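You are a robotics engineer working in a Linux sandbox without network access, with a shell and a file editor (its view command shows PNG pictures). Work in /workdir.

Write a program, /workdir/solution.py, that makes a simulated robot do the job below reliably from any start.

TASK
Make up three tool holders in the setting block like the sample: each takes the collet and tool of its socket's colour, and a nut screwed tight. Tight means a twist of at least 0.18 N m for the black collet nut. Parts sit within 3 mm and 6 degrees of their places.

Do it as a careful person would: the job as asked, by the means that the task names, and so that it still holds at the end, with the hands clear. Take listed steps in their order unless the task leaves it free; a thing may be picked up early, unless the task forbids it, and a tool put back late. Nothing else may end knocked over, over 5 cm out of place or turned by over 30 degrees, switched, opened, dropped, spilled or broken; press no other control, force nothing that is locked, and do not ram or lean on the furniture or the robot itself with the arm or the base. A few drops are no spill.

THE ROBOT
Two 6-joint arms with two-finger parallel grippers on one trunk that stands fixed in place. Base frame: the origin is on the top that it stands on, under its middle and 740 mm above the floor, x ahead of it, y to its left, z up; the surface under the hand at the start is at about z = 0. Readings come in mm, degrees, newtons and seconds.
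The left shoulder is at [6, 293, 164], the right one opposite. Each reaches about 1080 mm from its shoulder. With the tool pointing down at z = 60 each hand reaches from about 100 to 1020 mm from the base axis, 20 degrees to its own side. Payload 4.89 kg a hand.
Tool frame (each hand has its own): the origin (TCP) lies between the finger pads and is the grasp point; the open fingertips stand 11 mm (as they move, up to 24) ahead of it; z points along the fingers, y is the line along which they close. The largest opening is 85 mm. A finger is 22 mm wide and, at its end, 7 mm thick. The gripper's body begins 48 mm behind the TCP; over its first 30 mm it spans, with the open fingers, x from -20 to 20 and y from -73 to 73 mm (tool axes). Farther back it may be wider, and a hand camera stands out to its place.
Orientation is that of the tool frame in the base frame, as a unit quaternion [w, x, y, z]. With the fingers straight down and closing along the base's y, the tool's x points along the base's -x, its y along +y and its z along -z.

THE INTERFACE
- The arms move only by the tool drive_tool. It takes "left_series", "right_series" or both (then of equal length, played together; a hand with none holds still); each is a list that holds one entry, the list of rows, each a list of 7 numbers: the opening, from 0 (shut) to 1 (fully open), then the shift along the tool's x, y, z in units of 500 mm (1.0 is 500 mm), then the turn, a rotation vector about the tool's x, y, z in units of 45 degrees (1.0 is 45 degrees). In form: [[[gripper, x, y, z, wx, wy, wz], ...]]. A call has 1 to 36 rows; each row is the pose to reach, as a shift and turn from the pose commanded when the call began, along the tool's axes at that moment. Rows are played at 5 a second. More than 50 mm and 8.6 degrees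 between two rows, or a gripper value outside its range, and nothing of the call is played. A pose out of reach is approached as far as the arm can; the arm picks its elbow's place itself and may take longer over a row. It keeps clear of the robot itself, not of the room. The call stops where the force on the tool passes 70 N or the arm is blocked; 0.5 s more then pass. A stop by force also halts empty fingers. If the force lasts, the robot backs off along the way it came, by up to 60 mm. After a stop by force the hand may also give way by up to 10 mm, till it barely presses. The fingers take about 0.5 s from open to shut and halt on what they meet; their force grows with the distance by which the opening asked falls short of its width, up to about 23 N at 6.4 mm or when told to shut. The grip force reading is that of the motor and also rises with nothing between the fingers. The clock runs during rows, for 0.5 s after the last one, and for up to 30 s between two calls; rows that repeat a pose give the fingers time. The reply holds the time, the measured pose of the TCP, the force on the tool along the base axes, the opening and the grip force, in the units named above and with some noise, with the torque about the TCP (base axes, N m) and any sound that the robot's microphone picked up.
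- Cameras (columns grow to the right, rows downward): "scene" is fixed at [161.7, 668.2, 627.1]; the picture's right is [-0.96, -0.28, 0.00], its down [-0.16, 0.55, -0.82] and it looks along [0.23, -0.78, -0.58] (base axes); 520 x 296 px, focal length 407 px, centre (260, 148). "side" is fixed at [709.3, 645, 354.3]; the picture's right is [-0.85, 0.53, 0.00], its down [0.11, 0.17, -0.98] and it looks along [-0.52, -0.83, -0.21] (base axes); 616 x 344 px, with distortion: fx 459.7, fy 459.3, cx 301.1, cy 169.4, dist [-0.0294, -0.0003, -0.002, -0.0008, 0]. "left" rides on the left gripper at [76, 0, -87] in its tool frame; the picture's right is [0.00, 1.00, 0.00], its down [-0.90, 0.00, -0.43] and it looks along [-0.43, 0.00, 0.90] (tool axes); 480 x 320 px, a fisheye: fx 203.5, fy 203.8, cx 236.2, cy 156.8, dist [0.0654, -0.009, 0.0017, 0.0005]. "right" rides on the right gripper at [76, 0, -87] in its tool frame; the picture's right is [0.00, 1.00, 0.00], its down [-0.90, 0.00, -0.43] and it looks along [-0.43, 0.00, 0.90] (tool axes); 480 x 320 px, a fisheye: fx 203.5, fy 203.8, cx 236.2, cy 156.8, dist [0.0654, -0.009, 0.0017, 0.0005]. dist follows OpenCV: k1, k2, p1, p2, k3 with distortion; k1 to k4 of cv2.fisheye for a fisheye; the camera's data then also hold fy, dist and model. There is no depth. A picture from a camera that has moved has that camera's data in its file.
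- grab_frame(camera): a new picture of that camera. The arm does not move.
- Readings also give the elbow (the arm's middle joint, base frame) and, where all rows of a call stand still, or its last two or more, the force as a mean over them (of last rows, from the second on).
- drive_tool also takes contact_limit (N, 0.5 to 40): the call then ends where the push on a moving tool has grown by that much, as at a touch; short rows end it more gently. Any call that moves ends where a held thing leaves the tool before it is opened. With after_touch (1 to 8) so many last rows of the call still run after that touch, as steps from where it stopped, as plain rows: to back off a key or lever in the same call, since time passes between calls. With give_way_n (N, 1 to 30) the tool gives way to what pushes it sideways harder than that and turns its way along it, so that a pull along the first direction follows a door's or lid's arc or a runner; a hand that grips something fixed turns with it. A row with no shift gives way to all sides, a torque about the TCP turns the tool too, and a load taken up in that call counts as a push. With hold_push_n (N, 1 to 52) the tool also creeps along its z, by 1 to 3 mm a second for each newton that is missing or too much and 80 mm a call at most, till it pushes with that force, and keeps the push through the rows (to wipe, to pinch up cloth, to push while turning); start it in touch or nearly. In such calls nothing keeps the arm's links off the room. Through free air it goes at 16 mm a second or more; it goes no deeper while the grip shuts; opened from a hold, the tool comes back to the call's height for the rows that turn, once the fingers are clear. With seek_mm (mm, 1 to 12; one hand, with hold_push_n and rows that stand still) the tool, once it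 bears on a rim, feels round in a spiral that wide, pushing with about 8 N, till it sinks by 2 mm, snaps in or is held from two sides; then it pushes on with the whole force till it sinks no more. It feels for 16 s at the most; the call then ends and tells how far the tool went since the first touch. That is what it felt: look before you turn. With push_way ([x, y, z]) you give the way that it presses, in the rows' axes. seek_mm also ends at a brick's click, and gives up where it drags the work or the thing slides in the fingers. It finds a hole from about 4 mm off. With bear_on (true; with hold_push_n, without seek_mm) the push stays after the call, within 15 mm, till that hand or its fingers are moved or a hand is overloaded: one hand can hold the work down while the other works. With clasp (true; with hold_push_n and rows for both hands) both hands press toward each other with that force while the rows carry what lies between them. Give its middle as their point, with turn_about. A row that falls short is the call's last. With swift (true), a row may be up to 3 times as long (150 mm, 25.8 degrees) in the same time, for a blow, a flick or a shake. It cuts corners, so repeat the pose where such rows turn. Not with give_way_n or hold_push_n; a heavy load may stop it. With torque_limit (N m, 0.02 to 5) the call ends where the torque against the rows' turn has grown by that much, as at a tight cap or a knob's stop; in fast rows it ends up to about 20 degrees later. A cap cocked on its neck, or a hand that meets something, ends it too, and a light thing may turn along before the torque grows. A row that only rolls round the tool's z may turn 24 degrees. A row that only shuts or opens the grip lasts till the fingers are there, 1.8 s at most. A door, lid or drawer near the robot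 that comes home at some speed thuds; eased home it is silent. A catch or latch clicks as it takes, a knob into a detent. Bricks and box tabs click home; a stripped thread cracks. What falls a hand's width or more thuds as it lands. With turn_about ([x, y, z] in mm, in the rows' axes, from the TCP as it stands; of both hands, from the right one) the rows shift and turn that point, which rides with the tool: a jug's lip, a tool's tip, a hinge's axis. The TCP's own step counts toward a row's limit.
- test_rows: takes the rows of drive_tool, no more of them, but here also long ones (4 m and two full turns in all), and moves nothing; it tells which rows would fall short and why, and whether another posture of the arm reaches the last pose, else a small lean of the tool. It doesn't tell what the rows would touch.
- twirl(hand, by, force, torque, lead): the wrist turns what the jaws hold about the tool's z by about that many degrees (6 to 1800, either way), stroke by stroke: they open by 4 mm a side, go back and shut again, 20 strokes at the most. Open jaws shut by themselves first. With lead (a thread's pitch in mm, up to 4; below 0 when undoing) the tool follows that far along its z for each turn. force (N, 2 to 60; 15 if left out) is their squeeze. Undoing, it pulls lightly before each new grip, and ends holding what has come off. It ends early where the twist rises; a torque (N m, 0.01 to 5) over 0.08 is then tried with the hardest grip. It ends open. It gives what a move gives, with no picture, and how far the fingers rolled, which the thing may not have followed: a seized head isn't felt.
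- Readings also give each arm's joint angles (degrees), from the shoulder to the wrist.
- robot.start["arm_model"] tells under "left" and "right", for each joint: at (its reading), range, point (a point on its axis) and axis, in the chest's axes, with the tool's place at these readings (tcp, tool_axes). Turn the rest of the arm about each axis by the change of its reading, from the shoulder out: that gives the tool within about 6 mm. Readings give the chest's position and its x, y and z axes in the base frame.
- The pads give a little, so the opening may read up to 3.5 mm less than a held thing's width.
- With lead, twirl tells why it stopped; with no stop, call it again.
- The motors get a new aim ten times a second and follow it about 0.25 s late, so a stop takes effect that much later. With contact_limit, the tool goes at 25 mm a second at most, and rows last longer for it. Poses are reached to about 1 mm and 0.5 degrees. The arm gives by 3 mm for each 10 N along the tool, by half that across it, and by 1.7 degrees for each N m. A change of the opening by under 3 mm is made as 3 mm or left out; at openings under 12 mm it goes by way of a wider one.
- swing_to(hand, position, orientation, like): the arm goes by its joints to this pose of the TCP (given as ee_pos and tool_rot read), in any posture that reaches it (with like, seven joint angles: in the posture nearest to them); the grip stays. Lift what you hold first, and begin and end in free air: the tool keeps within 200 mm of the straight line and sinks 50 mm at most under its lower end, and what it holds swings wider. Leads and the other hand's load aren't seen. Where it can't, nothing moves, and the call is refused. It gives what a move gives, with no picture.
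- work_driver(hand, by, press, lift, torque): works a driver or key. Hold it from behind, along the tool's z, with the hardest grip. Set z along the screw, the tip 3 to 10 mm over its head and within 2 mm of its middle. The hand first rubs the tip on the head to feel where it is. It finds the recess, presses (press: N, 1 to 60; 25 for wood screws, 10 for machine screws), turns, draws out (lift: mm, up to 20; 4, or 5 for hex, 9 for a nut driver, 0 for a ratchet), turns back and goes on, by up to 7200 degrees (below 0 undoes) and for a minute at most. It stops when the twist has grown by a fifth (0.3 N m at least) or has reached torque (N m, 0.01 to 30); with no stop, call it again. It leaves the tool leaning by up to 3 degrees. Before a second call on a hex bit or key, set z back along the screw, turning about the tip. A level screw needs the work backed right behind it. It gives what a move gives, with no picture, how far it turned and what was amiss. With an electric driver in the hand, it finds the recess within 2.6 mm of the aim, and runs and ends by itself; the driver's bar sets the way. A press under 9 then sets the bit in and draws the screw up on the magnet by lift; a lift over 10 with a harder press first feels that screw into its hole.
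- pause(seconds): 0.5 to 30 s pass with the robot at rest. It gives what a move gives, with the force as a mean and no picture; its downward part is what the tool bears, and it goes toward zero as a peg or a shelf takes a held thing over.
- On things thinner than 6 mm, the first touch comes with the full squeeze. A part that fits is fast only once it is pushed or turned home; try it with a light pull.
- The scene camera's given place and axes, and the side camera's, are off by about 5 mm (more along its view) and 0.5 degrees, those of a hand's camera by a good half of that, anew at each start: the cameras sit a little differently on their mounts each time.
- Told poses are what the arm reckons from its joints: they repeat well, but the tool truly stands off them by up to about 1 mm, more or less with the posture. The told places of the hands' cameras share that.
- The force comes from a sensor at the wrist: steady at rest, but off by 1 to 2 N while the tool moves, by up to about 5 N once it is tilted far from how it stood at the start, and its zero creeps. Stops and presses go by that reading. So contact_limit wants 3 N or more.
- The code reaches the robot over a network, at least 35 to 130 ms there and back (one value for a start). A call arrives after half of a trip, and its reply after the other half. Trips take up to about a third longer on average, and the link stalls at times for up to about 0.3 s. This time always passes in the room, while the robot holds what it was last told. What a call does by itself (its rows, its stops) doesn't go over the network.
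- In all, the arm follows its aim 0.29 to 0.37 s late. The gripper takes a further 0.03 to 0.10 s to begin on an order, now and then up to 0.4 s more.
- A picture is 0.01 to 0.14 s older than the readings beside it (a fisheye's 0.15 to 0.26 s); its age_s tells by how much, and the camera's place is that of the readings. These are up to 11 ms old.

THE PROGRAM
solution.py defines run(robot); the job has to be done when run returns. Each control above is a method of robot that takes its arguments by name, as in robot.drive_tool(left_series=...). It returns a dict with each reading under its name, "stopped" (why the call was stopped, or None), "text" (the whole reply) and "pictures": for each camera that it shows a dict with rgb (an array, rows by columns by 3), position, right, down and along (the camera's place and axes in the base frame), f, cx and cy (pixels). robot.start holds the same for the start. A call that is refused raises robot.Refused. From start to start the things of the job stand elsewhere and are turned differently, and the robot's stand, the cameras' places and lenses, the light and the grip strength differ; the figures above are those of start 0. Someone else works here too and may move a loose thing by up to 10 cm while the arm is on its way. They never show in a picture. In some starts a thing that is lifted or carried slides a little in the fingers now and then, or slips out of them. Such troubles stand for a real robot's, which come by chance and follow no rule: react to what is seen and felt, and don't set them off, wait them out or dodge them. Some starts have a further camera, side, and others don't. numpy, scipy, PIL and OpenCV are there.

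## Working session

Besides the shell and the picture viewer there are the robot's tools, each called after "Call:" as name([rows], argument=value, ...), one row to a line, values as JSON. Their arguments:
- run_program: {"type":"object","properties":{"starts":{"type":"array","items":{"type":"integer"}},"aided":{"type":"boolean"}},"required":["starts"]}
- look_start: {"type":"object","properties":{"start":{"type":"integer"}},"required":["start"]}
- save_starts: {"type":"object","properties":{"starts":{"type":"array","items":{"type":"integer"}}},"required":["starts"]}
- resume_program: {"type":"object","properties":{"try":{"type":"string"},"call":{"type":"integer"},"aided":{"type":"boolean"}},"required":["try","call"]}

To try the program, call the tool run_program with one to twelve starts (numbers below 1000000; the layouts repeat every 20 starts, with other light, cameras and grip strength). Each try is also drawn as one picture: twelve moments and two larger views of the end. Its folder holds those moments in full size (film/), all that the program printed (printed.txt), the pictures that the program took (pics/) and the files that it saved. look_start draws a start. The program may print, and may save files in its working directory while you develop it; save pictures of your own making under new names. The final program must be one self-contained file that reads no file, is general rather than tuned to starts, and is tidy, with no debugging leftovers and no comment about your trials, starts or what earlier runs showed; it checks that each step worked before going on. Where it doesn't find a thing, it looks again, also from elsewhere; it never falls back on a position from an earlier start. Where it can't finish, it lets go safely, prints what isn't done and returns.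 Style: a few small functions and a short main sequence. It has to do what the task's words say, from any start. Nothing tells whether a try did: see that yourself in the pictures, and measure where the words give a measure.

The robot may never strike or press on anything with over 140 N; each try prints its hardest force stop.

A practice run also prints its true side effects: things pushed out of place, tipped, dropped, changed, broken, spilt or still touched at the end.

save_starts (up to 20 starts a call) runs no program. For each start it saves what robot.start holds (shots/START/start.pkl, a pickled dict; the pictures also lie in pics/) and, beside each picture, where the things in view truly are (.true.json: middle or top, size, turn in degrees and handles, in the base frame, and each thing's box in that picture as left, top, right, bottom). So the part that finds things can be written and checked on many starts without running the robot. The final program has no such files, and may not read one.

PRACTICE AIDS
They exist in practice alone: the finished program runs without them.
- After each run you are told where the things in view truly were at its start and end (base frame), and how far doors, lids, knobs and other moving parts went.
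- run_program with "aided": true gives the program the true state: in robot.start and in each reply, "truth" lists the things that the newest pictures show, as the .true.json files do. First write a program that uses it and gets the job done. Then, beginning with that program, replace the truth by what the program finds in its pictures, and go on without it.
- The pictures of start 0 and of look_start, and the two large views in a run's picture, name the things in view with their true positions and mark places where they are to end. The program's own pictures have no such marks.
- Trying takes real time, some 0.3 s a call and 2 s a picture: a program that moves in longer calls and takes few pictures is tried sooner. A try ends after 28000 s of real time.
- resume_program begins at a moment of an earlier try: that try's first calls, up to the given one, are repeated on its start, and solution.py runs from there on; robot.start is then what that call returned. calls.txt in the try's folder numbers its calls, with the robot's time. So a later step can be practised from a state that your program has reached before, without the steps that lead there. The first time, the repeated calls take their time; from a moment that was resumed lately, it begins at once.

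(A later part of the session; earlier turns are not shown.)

```bash
cd /workdir; ls; wc -l src/*.py solution.py; cat build.sh
```

```text
__pycache__
arm0.py
build.sh
cam0.py
data.py
dev.py
e1.py
e2.py
e3.py
e4.py
e5.py
e6.py
e7.py
fit0.py
lib0.py
lint.py
m5.npy
mock.py
mounts.npy
old
pics
q1.py
q10.py
q11.py
q12.py
q13.py
q14.py
q15.py
q16.py
q17.py
q18.py
q19.py
q2.py
q3.py
q4.py
q5.py
q6.py
q7.py
q8.py
q9.py
res.py
runs
sheet.py
shots
show.py
solution.py
src
start0
sub.py
t1.py
t2.py
t3.py
t4.py
t_arm.py
t_plan.py
truth.py
v
x1.py
x2.py
   268 src/a_shapes.py
   217 src/b_arm.py
   181 src/c_sight.py
   152 src/d_find.py
    51 src/dev_eye0.py
   156 src/dev_job0.py
   349 src/e_job.py
   101 src/z_dev.py
  1268 solution.py
  2743 total
#!/bin/bash
# ./build.sh final | ./build.sh "OPT.update(...)"
cd /workdir/src
if [ "$1" = final ]; then cat a_shapes.py b_arm.py c_sight.py d_find.py e_job.py > ../solution.py
else cat a_shapes.py b_arm.py c_sight.py d_find.py e_job.py > ../solution.py; python -c "
import sys; open('../solution.py','a').write(open('z_dev.py').read().replace('#OPT',sys.argv[1]))" "$1"; fi
python -m py_compile ../solution.py && wc -l ../solution.py
```

```bash
cd /workdir; cat src/a_shapes.py src/b_arm.py
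```

```text
"""Makes up three tool holders in the setting block: holder, collet, tool, nut, tightened.

The right arm does the work and sees through its hand camera; the left arm is parked.
Lengths are in mm, angles in degrees. A hand pose is (x, y, z, yaw, tilt), where the
tilt is about the line along which the fingers close.
"""
import heapq
import itertools
from collections import Counter, namedtuple
from dataclasses import dataclass, field, replace
from functools import partial

import cv2
import numpy as np
from scipy.optimize import least_squares, minimize
from scipy.spatial.transform import Rotation

UP = np.array([0.0, 0.0, 1.0])
COLOURS = ('yellow', 'blue', 'red')


class Trouble(Exception):
    """A step did not go as planned."""


# ---------------------------------------------------------------- shapes

Piece = namedtuple('Piece', 'paint centre half radius corners')


def rod(paint, z0, z1, r0, r1=None, limits=(np.inf, np.inf), at=(0, 0)):
    """A cylinder or cone along z, cut off flat at the limits in x and y."""
    ring = np.c_[np.cos(np.arange(32) * np.pi / 16), np.sin(np.arange(32) * np.pi / 16)]
    corners = np.vstack([np.c_[np.clip(r * ring, np.negative(limits), limits) + at, np.full(32, z)]
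                         for z, r in ((z0, r0), (z1, r1 or r0))])
    return Piece(paint, np.array([*at, (z0 + z1) / 2]), np.ptp(corners, axis=0) / 2, max(r0, r1 or r0), corners)


def box(paint, z0, z1, half_x, half_y, at=(0, 0)):
    return rod(paint, z0, z1, 1.15 * np.hypot(half_x, half_y), limits=(half_x, half_y), at=at)


def tool_shape(paint, tip, radius, length):
    return [rod('own', 39.5, 48, radius), rod(paint, 0, 17, radius), rod(paint, 17, 39.5, radius),
            rod(paint, 48, length - 5, radius, 0.8 * radius), rod(tip, length - 5, length - 1, 0.8 * radius, 0.6 * radius)]


# The first piece of each shape is the one by which it is spotted.
SOCKET_PITCH = 72
SHAPES = {
    'holder': [rod('dark', 34, 49, 21.3, limits=(22, 17.3)), rod('chrome', 0, 34, 7.5, 12.7), rod('dark', 49, 59.5, 14),
               rod('steel', 59.5, 73.5, 13.8)],
    'collet': [rod('own', 23.5, 32, 11), rod('chrome', 0, 23.5, 8, 11), rod(None, 32, 33, 6)],
    'nut': [rod('dark', 1, 18, 18.2), rod('dark', 18, 22.8, 18.2, 13.5), rod('steel', 22.8, 22.9, 13.5),
            rod('dark', 22.9, 23, 7)],
    'tap': tool_shape('dark', 'dark', 4, 76),
    'reamer': tool_shape('chrome', 'steel', 5, 82),
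    'drill': tool_shape('yellow', 'yellow', 6, 88),
    'socket': [box('own', 41, 47, 13, 6, at=(0, 24.75)), box('own', 41, 47, 13, 6, at=(0, -24.75)),
               box('grey', 0, 41, 36, 32), rod('dark', 41, 41.1, 13.5)],
    'tab': [box('grey', 0, 8, 9, 20), rod('dark', 8, 12, 6)],
    'rack': [box('white', 39, 40, 100, 32), box('grey', 0, 39, 100, 32)],
    'stand': [box('white', 21, 22, 75, 48), box('grey', 0, 21, 75, 48)],
    'sample': [box('grey', 0, 8, 45, 56, at=(-9, 0)), box('grey', 8, 46, 31, 32), rod('dark', 46, 102, 20), rod('yellow', 102, 150, 5)],
    'can': [rod('red', 132, 178, 31), rod('white', 25, 132, 33), rod('red', 0, 25, 33)],
}
TOOLS = {'yellow': 'tap', 'blue': 'reamer', 'red': 'drill'}
ROUND = ('collet', 'nut', 'can', *TOOLS.values())


def turn(axis, degrees):
    c, s = np.cos(np.radians(degrees)), np.sin(np.radians(degrees))
    return np.array({'y': [[c, 0, s], [0, 1, 0], [-s, 0, c]], 'z': [[c, -s, 0], [s, c, 0], [0, 0, 1]]}[axis])


def heading(vector):
    return np.degrees(np.arctan2(vector[1], vector[0]))


def wrapped(degrees, period=360):
    return (degrees + period / 2) % period - period / 2


@dataclass(eq=False)
class Thing:
    """A rigid thing: the middle of its lower face, and its axes as columns."""
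    kind: str
    foot: np.ndarray
    axes: np.ndarray = field(default_factory=lambda: np.eye(3))
    colour: str = None

    def paint(self, piece):
        """Upright chrome only mirrors what lies round it, so it has no paint."""
        return {'own': self.colour, 'chrome': 'steel' if self.lying else None}.get(piece.paint, piece.paint)

    def at(self, *local):
        return self.foot + self.axes @ local

    def carried(self, origin, axes):
        return replace(self, foot=origin + axes @ self.foot, axes=axes @ self.axes)

    def seen_from(self, origin, axes):
        return replace(self, foot=axes.T @ (self.foot - origin), axes=axes.T @ self.axes)

    def resting_at(self, height):
        return replace(self, foot=self.foot + (height - self.bottom) * UP)

    def shifted(self, by):
        """Shifted by the first three numbers and turned about its middle by the last three."""
        turned = cv2.Rodrigues(np.radians(by[3:]))[0]
        return replace(self, foot=self.middle + by[:3] + turned @ (self.foot - self.middle), axes=turned @ self.axes)

    @property
    def name(self):
        return self.kind, self.colour

    @property
    def radius(self):
        return max(np.linalg.norm(p.corners - [0, 0, self.length / 2], axis=1).max() for p in SHAPES[self.kind])

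    @property
    def length(self):
        return max(p.centre[2] + p.half[2] for p in SHAPES[self.kind])

    @property
    def middle(self):
        return self.at(0, 0, self.length / 2)

    @property
    def lean(self):
        return np.degrees(np.arccos(np.clip(self.axes[2, 2], -1, 1)))

    @property
    def lying(self):
        return abs(self.axes[2, 2]) < 0.9

    @property
    def bottom(self):
        return self.foot[2] + min(0, *((piece.corners @ self.axes[2]).min() for piece in SHAPES[self.kind]))

    @property
    def mark(self):
        return self.at(*SHAPES[self.kind][0].centre)

    def balls(self):
        return np.array([(*self.at(0, 0, p.centre[2] + t * p.half[2]), min(p.half[:2]))
                         for p in SHAPES[self.kind] for t in (-0.6, 0, 0.6)])

    def hides(self, piece, point, eye):
        """Whether the piece may stand between the point and the eye."""
        point, eye = (np.array([point, eye]) - self.foot) @ self.axes - piece.centre
        nearest = np.clip(point, -piece.half, piece.half)
        return (nearest - point) @ (eye - nearest) > 0

    def gap(self, balls):
        local = (balls[:, :3] - self.foot) @ self.axes
        gaps = []
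        for piece in SHAPES[self.kind]:
            d = np.abs(local - piece.centre)
            out = np.maximum(d - piece.half, 0)
            across = np.maximum(np.hypot(out[:, 0], out[:, 1]), np.hypot(d[:, 0], d[:, 1]) - piece.radius)
            gaps.append((np.hypot(across, out[:, 2]) - balls[:, 3]).min())
        return min(gaps)


# ---------------------------------------------------------------- the robot's body

SHOULDERS = {'right': np.array([60.0, -420, 164]), 'left': np.array([60.0, 420, 164])}
UPPER_ARM, FOREARM, WRIST_OFFSET, HAND_LENGTH = 425, 392, 134, 242


def chain(a, b, radius, count):
    t = np.arange(count)[:, None] / (count - 1)
    return np.append(a, radius) * (1 - t) + np.append(b, radius) * t


MAST = np.vstack([chain((0, 0, 0), (0, 0, 30), 55, 2), chain((-85, 0, 100), (65, 0, 100), 30, 5),
                  chain((10, 0, 110), (-230, 0, 900), 32, 20)])


def frame(pose):
    return np.array(pose[:3], float), turn('z', pose[3]) @ np.diag([-1.0, 1, -1]) @ turn('y', pose[4])


def backed(pose, distance):
    origin, axes = frame(pose)
    return np.r_[origin - distance * axes[:, 2], pose[3:]]


def raised(pose, height):
    return pose + np.array([0, 0, height, 0, 0])


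def fingertip(width):
    return 24.5 - 13.5 * (width / 85) ** 2.6


def hand_balls(width):
    """Balls that fill the hand, in the tool frame."""
    tip, balls = fingertip(width), []
    for side in (-1, 1):
        y = side * (width / 2 + 4)
        balls += [chain((x, y, tip - 3.5), (x, y, tip - 36), 4.2, 6) for x in (-7.5, 0, 7.5)]
        balls += [chain((0, y + side * 2, tip - 22), (0, y + side * 5, tip - 36), 6, 2)]
        balls += [chain((x, y + side * 7, tip - 48), (x, side * (46 + 0.18 * width), -66), 12, 4) for x in (-8, 8)]
    return np.vstack(balls + [chain((0, -45, -70), (0, 45, -70), 22, 5), chain((0, 0, -105), (0, 0, -225), 41, 5),
                              [(76, 0, -90, 22), (50, 0, -112, 12), (-45, 0, -100, 24)]])


def placed(balls, pose):
    origin, axes = frame(pose)
    return np.c_[origin + balls[:, :3] @ axes.T, balls[:, 3]]


def wrist_polar(hand, pose):
    """Radius and bearing of the wrist about the arm's base, and the bearing of the arm's plane."""
    offset = backed(pose, HAND_LENGTH)[:3] - SHOULDERS[hand]
    radius, side = np.hypot(*offset[:2]), 1 if hand == 'right' else -1
    return radius, heading(offset), heading(offset) - side * np.degrees(np.arcsin(min(1, WRIST_OFFSET / radius)))


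def arm_balls(hand, pose):
    """Balls that fill the arm's inner and outer links, and how far the joints are from their ends."""
    radius, _, plane = wrist_polar(hand, pose)
    shoulder, wrist, side = SHOULDERS[hand], backed(pose, HAND_LENGTH)[:3], 1 if hand == 'right' else -1
    out, inward = (turn('z', plane) * [1, side, 1]).T[:2]
    link = np.cross(frame(pose)[1][:, 2], inward) * side
    link /= np.linalg.norm(link)
    end = wrist - 100 * link - 127 * inward
    ahead, above = (end - shoulder) @ out, (end - shoulder)[2]
    span = np.hypot(ahead, above)
    rise = np.arctan2(above, ahead) + np.arccos(min(1, (UPPER_ARM ** 2 + span ** 2 - FOREARM ** 2) / (2 * UPPER_ARM * span)))
    elbow = shoulder + UPPER_ARM * (np.cos(rise) * out + np.sin(rise) * UP)
    inner = [chain(shoulder - 160 * UP, shoulder + 20 * UP, 70, 4), chain(shoulder + 60 * inward, shoulder + 150 * inward, 62, 3),
             chain(shoulder + 138 * inward, elbow + 138 * inward, 50, 8), chain(elbow + 30 * inward, elbow + 150 * inward, 58, 3)]
    outer = [chain(elbow + 7 * inward, end, 40, 9), chain(end - 15 * inward, end + 120 * inward, 42, 4),
             chain(wrist - 110 * link, wrist, 42, 4)]
    return np.vstack(inner), np.vstack(outer), min(radius - 200, span - 170, 795 - span, 160 - abs(wrapped(pose[3] - plane)))


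def ball_gap(a, b):
    return (np.linalg.norm(a[:, None, :3] - b[:, :3], axis=2) - a[:, None, 3] - b[:, 3]).min()


def sweep(hand, start, goal, bulge=0):
    """Poses from start to goal round the arm's base, so that the wrist never winds past its stop."""
    def polar(pose):
        radius, bearing, plane = wrist_polar(hand, pose)
        return np.array([radius, bearing, pose[2], plane - bearing + wrapped(pose[3] - plane), pose[4]])

    poses = []
    for t in np.linspace(0, 1, 12):
        radius, bearing, z, yaw, tilt = polar(start) * (1 - t) + polar(goal) * t
        wrist = SHOULDERS[hand] + (radius + bulge * np.sin(np.pi * t)) * turn('z', bearing)[:, 0]
        x, y = backed(np.r_[wrist, bearing + yaw, tilt], -HAND_LENGTH)[:2]
        poses.append(np.array([x, y, z, bearing + yaw, tilt]))
    return poses


def spaced(poses, step):
    """The way through the poses, in even steps of at most this length and 8 degrees."""
    way = np.array(poses)
    way[:, 3] = np.unwrap(way[:, 3], period=360)
    legs = np.diff(way, axis=0)
    steps = np.maximum(np.linalg.norm(legs[:, :3], axis=1) / step, np.hypot(legs[:, 3], legs[:, 4]) / 8)
    marks = np.r_[0, np.cumsum(steps + 1e-6)]
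    stops = np.linspace(0, marks[-1], int(np.ceil(marks[-1])) + 1)[1:]
    return list(np.array([np.interp(stops, marks, column) for column in way.T]).T)


# ---------------------------------------------------------------- driving an arm

class Arm:
    def __init__(self, robot, hand):
        self.robot, self.hand, self.reply = robot, hand, robot.start
        self.opening, self.held = 85, None
        self.aim = self.measured()

    def read(self, name):
        return self.reply[f'{self.hand}_{name}']

    def measured(self):
        return np.array(self.read('ee_pos'), float), Rotation.from_quat(np.roll(self.read('tool_rot'), -1)).as_matrix()

    @property
    def pose(self):
        origin, axes = self.aim
        return np.r_[origin, heading(axes[:, 1]) - 90, np.degrees(np.arctan2(axes[2, 0], -axes[2, 2]))]

    def series(self, poses):
        origin, axes = self.aim
        rows = [[self.opening / 85, *(axes.T @ (p - origin) / 500), *Rotation.from_matrix(axes.T @ r).as_rotvec(degrees=True) / 45]
                for p, r in map(frame, poses)]
        return {f'{self.hand}_series': [np.array(rows).tolist()]}

    def reaches(self, poses):
        return 'fall short' not in self.robot.test_rows(**self.series(poses))['text']

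    def is_there(self):
        return np.linalg.norm(self.measured()[0] - self.aim[0]) < 4

    def drive(self, poses, **options):
        """Plays the poses as rows; says whether they all ran."""
        self.reply = self.robot.drive_tool(**self.series(poses), **options)
        self.aim = frame(poses[-1])
        if not self.reply['stopped'] and not self.is_there():
            self.reply = self.robot.pause(seconds=1)
        arrived = not self.reply['stopped'] and self.is_there()
        if self.reply['stopped'] or (not arrived and np.linalg.norm(self.read('wrist_force')) < 8):
            self.aim = self.measured()
        return arrived

    def rest(self):
        """Lets the hand come to rest in free air, and goes on from where it then is."""
        self.reply = self.robot.pause(seconds=0.5)
        self.aim = self.measured()

    def follow(self, poses, step=45, rest=0, **options):
        way = spaced([self.pose, *poses], step) + [poses[-1]] * rest
        return all(self.drive(way[i:i + 22], **options) for i in range(0, len(way), 22))

    def move(self, *poses, **options):
        if not self.follow(poses, **options):
            raise Trouble((self.reply['stopped'] or 'the arm fell short').split('): ')[-1].split(';')[0])

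    def settle(self, pose):
        """Moves to the pose, and takes out what the joints fall short by."""
        self.move(pose, rest=2)
        miss = pose[:2] - self.measured()[0][:2]
        if np.hypot(*miss) > 0.35:
            self.move(pose + np.r_[0.7 * miss, 0, 0, 0], rest=2)

    def touch(self, pose, step=3):
        """Moves to the pose or until it meets something; says whether it got there."""
        return self.follow([pose], step=step, contact_limit=5)

    def seek(self):
        """Presses down and feels round for a hole."""
        self.drive([self.pose] * 3, hold_push_n=8, seek_mm=5, push_way=(-self.aim[1][2]).tolist())
        self.aim = self.measured()

    def twirl(self, by, **options):
        """Turns what lies between the fingers; gives by how many degrees."""
        self.reply = self.robot.twirl(hand=self.hand, by=by, **options)
        self.aim = self.measured()
        return np.copysign(self.reply['fingers rolled'], by)

    def check_hold(self):
        if self.read('grip_width') < GRASPS[self.held.kind].width - 3:
            raise Trouble(f'the {self.held.kind} has slipped out')

    def grip(self, opening):
        self.opening = opening
        self.drive([self.pose] * 2)
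        return self.read('grip_width')


# ---------------------------------------------------------------- finding a clear way

@dataclass
class Room:
    """What stands in the way of the right arm: things, the walls round the bench, and the robot itself."""
    things: list = field(default_factory=list)
    fitted: list = field(default_factory=list)
    bench: np.ndarray = field(default_factory=lambda: np.array([[-np.inf] * 2, [np.inf] * 2]))
    body: np.ndarray = field(default_factory=MAST.copy)

    def all(self, *kinds):
        return [thing for thing in self.things if thing.kind in kinds]

    def fixtures(self):
        return [thing for thing in self.things if thing.kind not in GRASPS]

    def loose(self):
        return [part for part in self.all(*GRASPS) if part not in self.fitted]

    def missing(self, names):
        return list((Counter(names) - Counter(thing.name for thing in self.things)).elements())

    def on_bench(self, points, margin=0):
        return np.all((self.bench[0] + margin < points[..., :2]) & (points[..., :2] < self.bench[1] - margin), axis=-1)

    def clearance(self, pose, hand, but=()):
        """The least room to spare at this pose; the hand is given as balls in the tool frame."""
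        inner, outer, joints = arm_balls('right', pose)
        hand = placed(hand, pose)
        whole = np.vstack([hand, inner[7:], outer])
        walls = min((whole[:, 1] - whole[:, 3]).min() - self.bench[0, 1], self.bench[1, 0] - (whole[:, 0] + whole[:, 3]).max())
        far = min(joints, walls - 20, ball_gap(hand, inner) - 30, ball_gap(outer[9:], inner[:15]) - 35, ball_gap(whole, self.body) - 15)
        if far < 0:
            return far
        near = np.vstack([hand, outer + [0, 0, 0, 15]])
        return min([far + 15, (hand[:, 2] - hand[:, 3]).min() + 1.5] + [thing.gap(near) for thing in self.things if thing not in but])

    def ways(self, start, goal, hand):
        """Yields clear ways, shortest first, each as three legs: up, across and down."""
        first, last = self.clearance(start, hand), self.clearance(goal, hand)
        lifts = (0, 25, 55, 100, 160)
        for up, down, bulge in sorted(itertools.product(lifts, lifts, (0, 70, -90, 150)), key=lambda detour: np.abs(detour).sum()):
            across = sweep('right', raised(start, up), raised(goal, down), bulge)
            poses = spaced([start, *across, goal], 20)
            if all(self.clearance(poses[i], hand) > min(14, first + 4 * i - 1, last + 4 * (len(poses) - 1 - i) - 1)
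                   for i in sorted(range(len(poses)), key=lambda i: i % 5)):
                yield [across[:1]] * (up > 0) + [across] + [[goal]] * (down > 0)


def hand_with(opening, held):
    """Balls that fill the hand and the held part, which may have slid down in the fingers."""
    if not held:
        return hand_balls(opening)
    return np.vstack([hand_balls(opening), held.balls(), chain(held.foot, held.at(0, 0, -15), 5, 3)])


def best_first(options, clearance, ample=8):
    """Yields the clear ones of the (cost, option) pairs, cheapest first; room short of ample adds to the cost."""
    queue = [(cost, i, False, option) for i, (cost, option) in enumerate(options)]
    heapq.heapify(queue)
    while queue:
        cost, i, checked, option = heapq.heappop(queue)
        if checked:
            yield option
        elif (spare := clearance(option)) > 0:
            heapq.heappush(queue, (cost + max(0, ample - spare), i, True, option))


def travel(arm, room, goal, *onward):
    """Takes the hand to the goal if it can get there and on through the further poses; says whether it did."""
    for legs in itertools.islice(room.ways(arm.pose, goal, hand_with(arm.opening, arm.held)), 2):
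        if arm.reaches([*itertools.chain(*legs), *onward]):
            for leg in legs:
                arm.move(*leg)
            return True
    return False


def travel_to_any(arm, room, options):
    for poses in itertools.islice(options, 12):
        if travel(arm, room, *poses):
            return poses
    raise Trouble('there is no clear way')


Grasp = namedtuple('Grasp', 'width pinch lowest')
GRASPS = {'holder': Grasp(28, 65, 50.5), 'collet': Grasp(22, 28, 18.5), 'nut': Grasp(38, 17, 7),
          'tap': Grasp(8, 58, 38), 'reamer': Grasp(10, 58, 38), 'drill': Grasp(12, 58, 38)}
MOST_TILT = 56


def grasp_pose(part, yaw, tilt, shift=0):
    """The pads cross the part's axis at its pinch height; no finger reaches below its lowest height or into the ground."""
    width, pinch, lowest = GRASPS[part.kind]
    across, _, along = frame([0, 0, 0, yaw, tilt])[1].T
    depth = (pinch - lowest - 11 * abs(across @ part.axes[:, 2])) / max(0.1, -along @ part.axes[:, 2])
    tip = part.at(0, 0, pinch) + np.clip(depth, 3.5, 20) * along + shift * across
    tip[2] = max(tip[2], max(0, part.bottom) + 0.7 + 11 * abs(across[2]))
    return np.r_[tip - fingertip(width) * along, yaw, tilt]


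def grasp_turns(part):
    """Yaws and tilts at which the pads lie flat against the part, and the camera sees a tool from its side; each with a cost."""
    if not part.lying:
        tilts = range(-45, 1 if part.kind in TOOLS.values() else 46, 15)
        return [(yaw, tilt, 0.1 * abs(tilt)) for yaw in range(0, 360, 15) for tilt in tilts]
    yaw = heading(part.axes[:, 2])
    return [(yaw + 90 - 90 * side, side * (part.lean - slant), 0.1 * abs(slant - 45))
            for side in (1, -1) for slant in (45, 38, 52, 30, 70, 90, 110)]


def upright_tilt(held):
    return np.degrees(np.arctan2(held.axes[0, 2], -held.axes[2, 2]))


def put_pose(held, target, yaw):
    """The hand's pose, at this yaw, that stands the held part upright on the target."""
    turns = np.array([0, 0, 0, yaw, upright_tilt(held)])
    return np.r_[target.foot - frame(turns)[1] @ held.foot, turns[3:]]


def put_yaws(held, target):
    """Yaws for putting the part down, each with a cost; a holder's flats should face the socket's keys."""
    if held.kind != 'holder':
        return [(yaw, 0) for yaw in range(0, 360, 15)]
    upright = frame(put_pose(held, target, 0))[1] @ held.axes
    fitting = heading(target.axes[:, 0]) - heading(upright[:, 0])
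    return [(fitting + spin, 30 * (spin % 180 > 0)) for spin in range(0, 360, 20)]
```

```bash
cd /workdir; cat src/c_sight.py src/d_find.py
```

```text
# ---------------------------------------------------------------- pictures

# Brightness, red less green and blue less green, as logarithms relative to the bench: means, then spreads.
PAINTS = {
    'bench': (-0.08, 0.00, 0.00, 0.30, 0.03, 0.03), 'dark': (-0.80, 0.17, 0.15, 0.40, 0.05, 0.05),
    'grey': (0.10, 0.19, 0.14, 0.30, 0.04, 0.04), 'white': (0.60, 0.25, 0.08, 0.25, 0.04, 0.04),
    'steel': (0.05, 0.20, 0.11, 0.50, 0.05, 0.05), 'red': (-0.15, 0.95, 0.03, 0.35, 0.25, 0.10),
    'blue': (-0.10, -0.18, 0.52, 0.35, 0.15, 0.12), 'yellow': (0.00, 0.37, -0.80, 0.40, 0.10, 0.25),
}
PALM_ROW, FAR = 272, 9999
PAINT_INDEX = {name: i for i, name in enumerate(PAINTS)}
MEANS, SPREADS = np.hsplit(np.array(list(PAINTS.values()), np.float32), 2)


def draw(canvas, pixels, value):
    cv2.fillConvexPoly(canvas, cv2.convexHull(np.round(pixels * 16).astype(np.int32)), value, shift=4)


class View:
    """A picture of the fisheye camera, with its colours taken relative to the bench's green."""

    def __init__(self, picture, robot_balls, mount):
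        self.picture = picture
        self.focal, self.centre = np.array([picture['f'], picture['fy']]), np.array([picture['cx'], picture['cy']])
        self.remount(mount)
        logs = np.log(cv2.GaussianBlur(picture['rgb'], (0, 0), 0.6).astype(np.float32) + 10)
        rows, columns = np.indices(logs.shape[:2])
        self.depth = np.full(logs.shape[:2], FAR, np.float32)
        for ball in sorted(robot_balls, key=lambda ball: -np.linalg.norm(ball[:3] - self.position)):
            distance = np.linalg.norm(ball[:3] - self.position)
            if ball[3] < 0.8 * distance and (ball[:3] - self.position) @ self.axes[:, 2] > 0:
                radius = round(1.08 * picture['f'] * np.arcsin((ball[3] + 1) / distance))
                cv2.circle(self.depth, tuple(self.project(ball[:3]).round().astype(int)), radius, distance, -1)
        self.depth[(rows > PALM_ROW) | (np.hypot(columns - picture['cx'], rows - picture['cy']) > 228)] = 0
        self.open = (self.depth == FAR).astype(np.uint8)
        green = (logs[..., 1] - logs[..., [0, 2]].mean(axis=2)) * self.open
        greenish = (green > 0.6 * np.percentile(green, 80)) & (logs[..., 1] > logs[..., [0, 2]].max(axis=2))
        logs -= np.median(logs[greenish], axis=0)
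        self.colours = np.dstack([logs.mean(axis=2), logs[..., 0] - logs[..., 1], logs[..., 2] - logs[..., 1]])
        self.relief = -cv2.Laplacian(cv2.GaussianBlur(np.exp(self.colours[..., 0] / 2), (0, 0), 0.8), -1)
        self.paints = np.argmin([(((self.colours - m) / s) ** 2).sum(axis=2) for m, s in zip(MEANS, SPREADS)], axis=0)

    def remount(self, mount):
        """Corrects the told place of the camera by a shift and a turn along its own axes."""
        told = np.array([self.picture[name] for name in ('right', 'down', 'along')], float).T
        self.position = self.picture['position'] + told @ mount[:3]
        self.axes = told @ Rotation.from_rotvec(mount[3:], degrees=True).as_matrix()

    def lens(self, angle):
        return 1 + np.polyval([*self.picture['dist'][::-1], 0], angle ** 2)

    def project(self, points):
        local = (points - self.position) @ self.axes
        off_axis = np.hypot(local[..., :1], local[..., 1:2]) + 1e-9
        angle = np.arctan2(off_axis, local[..., 2:])
        return local[..., :2] * angle * self.lens(angle) / off_axis * self.focal + self.centre

    def point(self, pixels, height):
        """Where the rays through these pixels come down to this height."""
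        flat = (pixels - self.centre) / self.focal
        angle = bent = np.hypot(flat[..., :1], flat[..., 1:]) + 1e-9
        for _ in range(8):
            angle = bent / self.lens(angle)
        return self.hit(np.concatenate([flat / bent * np.sin(angle), np.cos(angle)], axis=-1) @ self.axes.T, height)

    def hit(self, rays, height):
        return self.position + rays * (height - self.position[2]) / np.minimum(rays[..., 2:], -1e-3)

    def shows(self, point):
        column, row = self.project(point).round().astype(int)
        return 3 < row < self.open.shape[0] - 3 and 0 < column < self.open.shape[1] and self.depth[row, column] > np.linalg.norm(point - self.position) + 30

    def blobs(self, paint, known):
        """The middles of the patches of this paint that the known things do not account for."""
        covered = np.zeros_like(self.open)
        for thing in known:
            for piece in SHAPES[thing.kind]:
                if self.axes[:, 2] @ (thing.at(*piece.centre) - self.position) > 0 and (paint not in COLOURS or thing.paint(piece) == paint):
                    draw(covered, self.project(thing.foot + piece.corners @ thing.axes.T), 1)
        mask = (self.paints == PAINT_INDEX[paint]) & (self.open > cv2.dilate(covered, np.ones((3, 3))))
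        _, _, stats, middles = cv2.connectedComponentsWithStats(cv2.medianBlur(mask.astype(np.uint8), 3 if paint in COLOURS else 5))
        return middles[1:][np.argsort(-stats[1:, cv2.CC_STAT_AREA])]


class Patch:
    """The part of a view round a thing, as a pinhole picture that scores any pose of that thing."""

    def __init__(self, view, room, thing, reach):
        self.position = view.position
        distance = np.linalg.norm(thing.middle - view.position)
        along = (thing.middle - view.position) / distance
        right = np.cross(view.axes[:, 1], along)
        right /= np.linalg.norm(right)
        self.axes = np.c_[right, np.cross(along, right), along]
        half = (thing.radius + reach) / distance
        self.focal = min(3 * view.focal[0], 100 / half)
        self.centre = int(half * self.focal)
        grid = (np.indices((2 * self.centre + 1,) * 2)[::-1].transpose(1, 2, 0) - self.centre) / self.focal
        rays = along + grid @ self.axes[:, :2].T
        pixels = view.project(view.position + rays).astype(np.float32)
        self.colours, self.relief = (cv2.remap(image, pixels, None, cv2.INTER_CUBIC) for image in (view.colours, view.relief))
        depth = cv2.remap(view.depth, pixels, None, cv2.INTER_NEAREST)
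        self.weight = (depth > distance + 30) * np.float32(view.focal[0] / self.focal) ** 2
        self.behind = np.where(room.on_bench(view.hit(rays, 0)), PAINT_INDEX['bench'], PAINT_INDEX['grey']).astype(np.uint8)
        self.behind[depth < FAR] = PAINT_INDEX['dark']
        for other in sorted((other for other in room.things if other is not thing), key=lambda other: other.foot[2]):
            for piece, outline in self.outlines(other, SHAPES[other.kind]):
                if other.paint(piece):
                    draw(self.behind, outline, PAINT_INDEX[other.paint(piece)])
                if other.hides(piece, thing.mark, view.position):
                    draw(self.weight, outline, 0)
        self.gains = {}

    def outlines(self, thing, pieces):
        """Yields the pieces from back to front, each with its corners in the picture."""
        height = (self.position - thing.foot) @ thing.axes[:, 2]
        turned, shifted = thing.axes.T @ self.axes, (thing.foot - self.position) @ self.axes
        for piece in sorted(pieces, key=lambda piece: -abs(piece.centre[2] - height)):
            local = piece.corners @ turned + shifted
            if local[:, 2].min() > 5:
                yield piece, local[:, :2] / local[:, 2:] * self.focal + self.centre

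    def gain(self, paint):
        """For each pixel, how much more it looks like this paint than like what is known to be behind."""
        if paint not in self.gains:
            mean, behind = MEANS[PAINT_INDEX[paint]], MEANS[self.behind]
            spread = SPREADS[PAINT_INDEX[paint]] ** 2 + SPREADS[self.behind] ** 2
            front, back = (np.sqrt(((self.colours - m) ** 2 / spread).sum(axis=2) + 0.1) for m in (mean, behind))
            brighter = np.clip((mean[0] - behind[..., 0]) / 0.7, -1, 1)
            self.gains[paint] = self.weight * ((back - front) / (back + front) + 20 * brighter * self.relief)
        return self.gains[paint]

    def score(self, thing, pieces):
        """The gain of painting the thing into the picture, and the area over which it would be seen."""
        labels = np.zeros_like(self.behind)
        for piece, outline in self.outlines(thing, pieces):
            draw(labels, outline, PAINT_INDEX.get(thing.paint(piece), 0))
        gain = sum(self.gain(paint)[labels == PAINT_INDEX[paint]].sum() for paint in set(map(thing.paint, pieces)) if paint)
        return np.array([gain, self.weight[labels > 0].sum()])


# ---------------------------------------------------------------- fitting shapes to pictures

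Fit = namedtuple('Fit', 'thing gain area match')


def freedoms(thing, across, height, lean=0):
    """Rows of (shift, turn) by which a thing at rest may differ from a guess."""
    rows = [[across, 0, 0, 0, 0, 0], [0, across, 0, 0, 0, 0], [0, 0, height, 0, 0, 0]]
    if thing.lying:
        rows += [[0, 0, 0, 0, 0, 25], [0, 0, 0, *np.cross(UP, thing.axes[:, 2]) * lean]]
    else:
        rows += [[0, 0, 0, lean, 0, 0], [0, 0, 0, 0, lean, 0]]
    if thing.kind not in ROUND:
        rows.append([0, 0, 0, *40 * thing.axes[:, 2]])
    return np.array([row for row in rows if np.any(row)])


class Scorer:
    """Rates poses of a thing, near the one given, by how well they explain the views."""

    def __init__(self, views, room, thing, reach=20):
        self.patches = [Patch(view, room, thing, reach) for view in views]
        self.pieces = [piece for piece in SHAPES[thing.kind] if thing.kind not in TOOLS.values()
                       or all(other.gap(np.array([[*thing.at(*piece.centre), 0]])) > 0 for other in room.things if other is not thing)]

    def rate(self, thing):
        gain, area = sum((patch.score(thing, self.pieces) for patch in self.patches), np.zeros(2))
        return Fit(thing, gain, area, gain / (area + 10))

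    def fit(self, thing, rows, rounds=2):
        def loss(amounts):
            return doubt * amounts @ amounts - self.rate(thing.shifted(amounts @ rows)).gain

        amounts, doubt = np.zeros(len(rows)), 1 + 0.005 * self.rate(thing).area
        for size in (0.5, 0.12)[:rounds]:
            simplex = amounts + np.vstack([np.zeros(len(rows)), size * np.eye(len(rows))])
            amounts = minimize(loss, amounts, method='Nelder-Mead', options=dict(initial_simplex=simplex, xatol=size / 12, fatol=np.inf)).x
        return self.rate(thing.shifted(amounts @ rows))


# ---------------------------------------------------------------- finding things

LYING = {'holder': (69, 90), 'collet': (83,), 'nut': (90,), 'tap': (90,), 'reamer': (90,), 'drill': (90,)}
FIXTURES = [('socket', colour) for colour in COLOURS] + [(kind, None) for kind in ('stand', 'rack', 'sample', 'can')]
PARTS = [name for colour in COLOURS for name in (('holder', None), ('collet', colour), (TOOLS[colour], colour), ('nut', None))]
STAND_HOLES = [(x, y, 4) for x in (-50, 0, 50) for y in (-25, 25)]
LEAST_MATCH, FAIR_MATCH = 0.05, 0.15


def rests(kind, colour):
    """The ways in which a thing can rest on level ground: a list of standing ones and a list of lying ones."""
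    standing = [turn('z', yaw) for yaw in range(0, 1 if kind in ROUND else 360, 15)]
    lying = [turn('z', yaw) @ turn('y', lean) for yaw in range(0, 360, 15) for lean in LYING.get(kind, ())[:1]]
    return [[Thing(kind, np.zeros(3), axes, colour).resting_at(0) for axes in group] for group in (standing, lying) if group]


def nearest_views(views, point, count=4):
    return sorted((view for view in views if view.shows(point)), key=lambda view: np.linalg.norm(view.position - point))[:count]


def is_ground(room, point, height):
    probe = np.array([[*point[:2], height - 12, 10]])
    return room.on_bench(point, 50) and (height == 0 or any(thing.gap(probe) <= 0 for thing in room.fixtures()))


def guesses(views, room, kind, colour, ground):
    """Yields the thing in its likeliest turn at each unexplained patch of its paint, and a tool in each hole of the stand."""
    for group in rests(kind, colour):
        points = [view.point(pixel, ground + group[0].mark[2]) for view in views
                  for pixel in view.blobs(group[0].paint(SHAPES[kind][0]), room.things)[:10]]
        if kind in TOOLS.values() and not group[0].lying:
            points = [stand.at(*hole) + group[0].mark for stand in room.all('stand') for hole in STAND_HOLES] + points
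        tried = []
        for point in points:
            if is_ground(room, point, ground) and all(np.linalg.norm(point - p) > 4 for p in tried) and len(near := nearest_views(views, point)) > 1:
                tried.append(point)
                things = [replace(rest, foot=rest.foot + point - rest.mark) for rest in group]
                yield max(map(Scorer(near, room, things[0], 30).rate, things), key=lambda fit: fit.gain)


def sightings(views, room, kind, colour, ground):
    """The most promising guesses, each fitted to the views."""
    fits = []
    for guess in sorted(guesses(views, room, kind, colour, ground), key=lambda fit: -fit.gain)[:25]:
        thing = guess.thing
        if guess.match > -0.1 and not any(fit.thing.lying == thing.lying and fit.match > FAIR_MATCH and np.linalg.norm(fit.thing.mark - thing.mark) < 15 for fit in fits):
            fits.append(Scorer(nearest_views(views, thing.mark), room, thing).fit(thing, freedoms(thing, 8, 3), rounds=1))
    return [fit for fit in fits if fit.match > FAIR_MATCH]


def discover(views, room, names, ground=0):
    """Adds to the room those of the named things that it lacks and the views show, best seen first."""
    fits = [fit for name in dict.fromkeys(room.missing(names)) for fit in sightings(views, room, *name, ground)]
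    for thing, gain, *_ in sorted(fits, key=lambda fit: -fit.gain * (0.8 if fit.thing.lying else 1)):
        if thing.name in room.missing(names) and Scorer(nearest_views(views, thing.mark), room, thing).rate(thing).gain > 0.5 * gain:
            room.things.append(thing)


def take_stock(views, room):
    """Forgets the loose parts that the views do not bear out, and finds the missing ones, also on top of things."""
    for part in room.loose():
        if Scorer(nearest_views(views, part.mark), room, part).rate(part).match < -0.2:
            room.things.remove(part)
    for ground in (0, 20, 41):
        discover(views, room, PARTS, ground)


def best_spin(scorer, thing):
    spins = [0] if thing.kind in ROUND else range(-80, 91, 10)
    return max((scorer.rate(thing.shifted(np.r_[0, 0, 0, spin * thing.axes[:, 2]])) for spin in spins), key=lambda fit: fit.gain).thing


def ground_under(room, part):
    """The height of the bench or of the floor of the stand's holes, if the part rests there; else None."""
    probe = np.array([[*part.middle[:2], 4, 0]])
    under = [thing.kind for thing in room.fixtures() if thing.gap(probe) <= 0]
    if part.bottom < 8 and under in ([], ['stand']):
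        return 4 * len(under)
    return None


def fit_at_rest(scorer, room, guess):
    ground = ground_under(room, guess)
    guess = best_spin(scorer, guess if ground is None else guess.resting_at(ground))
    rocks = guess.lying and guess.kind not in ROUND
    return scorer.fit(guess, freedoms(guess, 6, 3 * (ground is None or rocks), 3 * rocks))


def fit_lying(scorer, room, part):
    """Tries each way in which the part can lie on level ground, then lets it lean on something."""
    fits = []
    for back, lean in itertools.product((0, 180), LYING[part.kind]):
        guess = replace(part, axes=turn('z', heading(part.axes[:, 2]) + back) @ turn('y', lean))
        guess.foot = part.foot + part.mark - guess.mark
        fits.append(fit_at_rest(scorer, room, guess.resting_at(part.bottom)))
    level = max(fits, key=lambda fit: fit.gain)
    leaning = scorer.fit(level.thing, freedoms(level.thing, 6, 8, 20))
    return leaning if leaning.match > level.match + 0.1 and leaning.thing.bottom > -3 else level


def refit(views, room, part):
    """Corrects the part's pose from close views; gives by how much its ends have shifted."""
    found = (fit_lying if part.lying else fit_at_rest)(Scorer(views, room, part, 15), room, part).thing
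    if Scorer(views[-1:], room, part).rate(found).match < LEAST_MATCH:
        room.things.remove(part)
        raise Trouble(f'the {part.kind} is not where it was')
    shift = max(np.linalg.norm(found.at(0, 0, z) - part.at(0, 0, z)) for z in (0, part.length))
    part.foot, part.axes = found.foot, found.axes
    return shift


def bench_bounds(views):
    """The least and greatest x and y of the green top."""
    points = []
    for view in views:
        green = cv2.erode((view.paints == PAINT_INDEX['bench']) * view.open, np.ones((3, 3)))
        _, labels, stats, _ = cv2.connectedComponentsWithStats(green)
        rows, columns = np.nonzero(labels == 1 + np.argmax(stats[1:, cv2.CC_STAT_AREA]))
        points.append(view.point(np.c_[columns, rows], 0)[:, :2])
    return np.percentile(np.vstack(points), [0.02, 99.98], axis=0)


def calibrate(views, sockets):
    """Gives how the camera sits on the hand, and the block as a list of things, from its keys in all views."""
    ends = max(itertools.combinations(sockets, 2), key=lambda pair: np.linalg.norm(pair[0].foot - pair[1].foot))
    along, middle = ends[1].foot - ends[0].foot, (ends[0].foot + ends[1].foot) / 2
    sockets = sorted(sockets, key=lambda socket: socket.foot @ along)

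    def apply(x):
        for view in views:
            view.remount(x[:6])
        for i, socket in enumerate(sockets):
            socket.axes = turn('z', heading(along) + x[8])
            socket.foot = np.r_[middle[:2] + x[6:8], 0] + (i - 1) * SOCKET_PITCH * socket.axes[:, 0]

    def misses(x):
        apply(x)
        return np.r_[np.ravel([view.project(socket.at(*key)) - pixel for view, socket, key, pixel in keys]) / 0.2, x[:3] / 3, x[3:6] / 0.3]

    x, keys = np.zeros(9), []
    apply(x)
    for view, socket in itertools.product(views, sockets):
        blobs = view.blobs(socket.colour, [])[:10]
        for key in (piece.centre for piece in SHAPES['socket'][:2]):
            if all(view.shows(socket.at(*key + [side, 0, 0])) for side in (-16, 0, 16)):
                keys += [(view, socket, key, pixel) for pixel in blobs if np.linalg.norm(pixel - view.project(socket.at(*key))) < 7]
    for loss in ('soft_l1', 'cauchy'):
        x = least_squares(misses, x, loss=loss).x
    apply(x)
    return x[:6], sockets + [Thing('tab', sockets[1].at(side, 0, 0), sockets[1].axes) for side in (-117, 117)]
```

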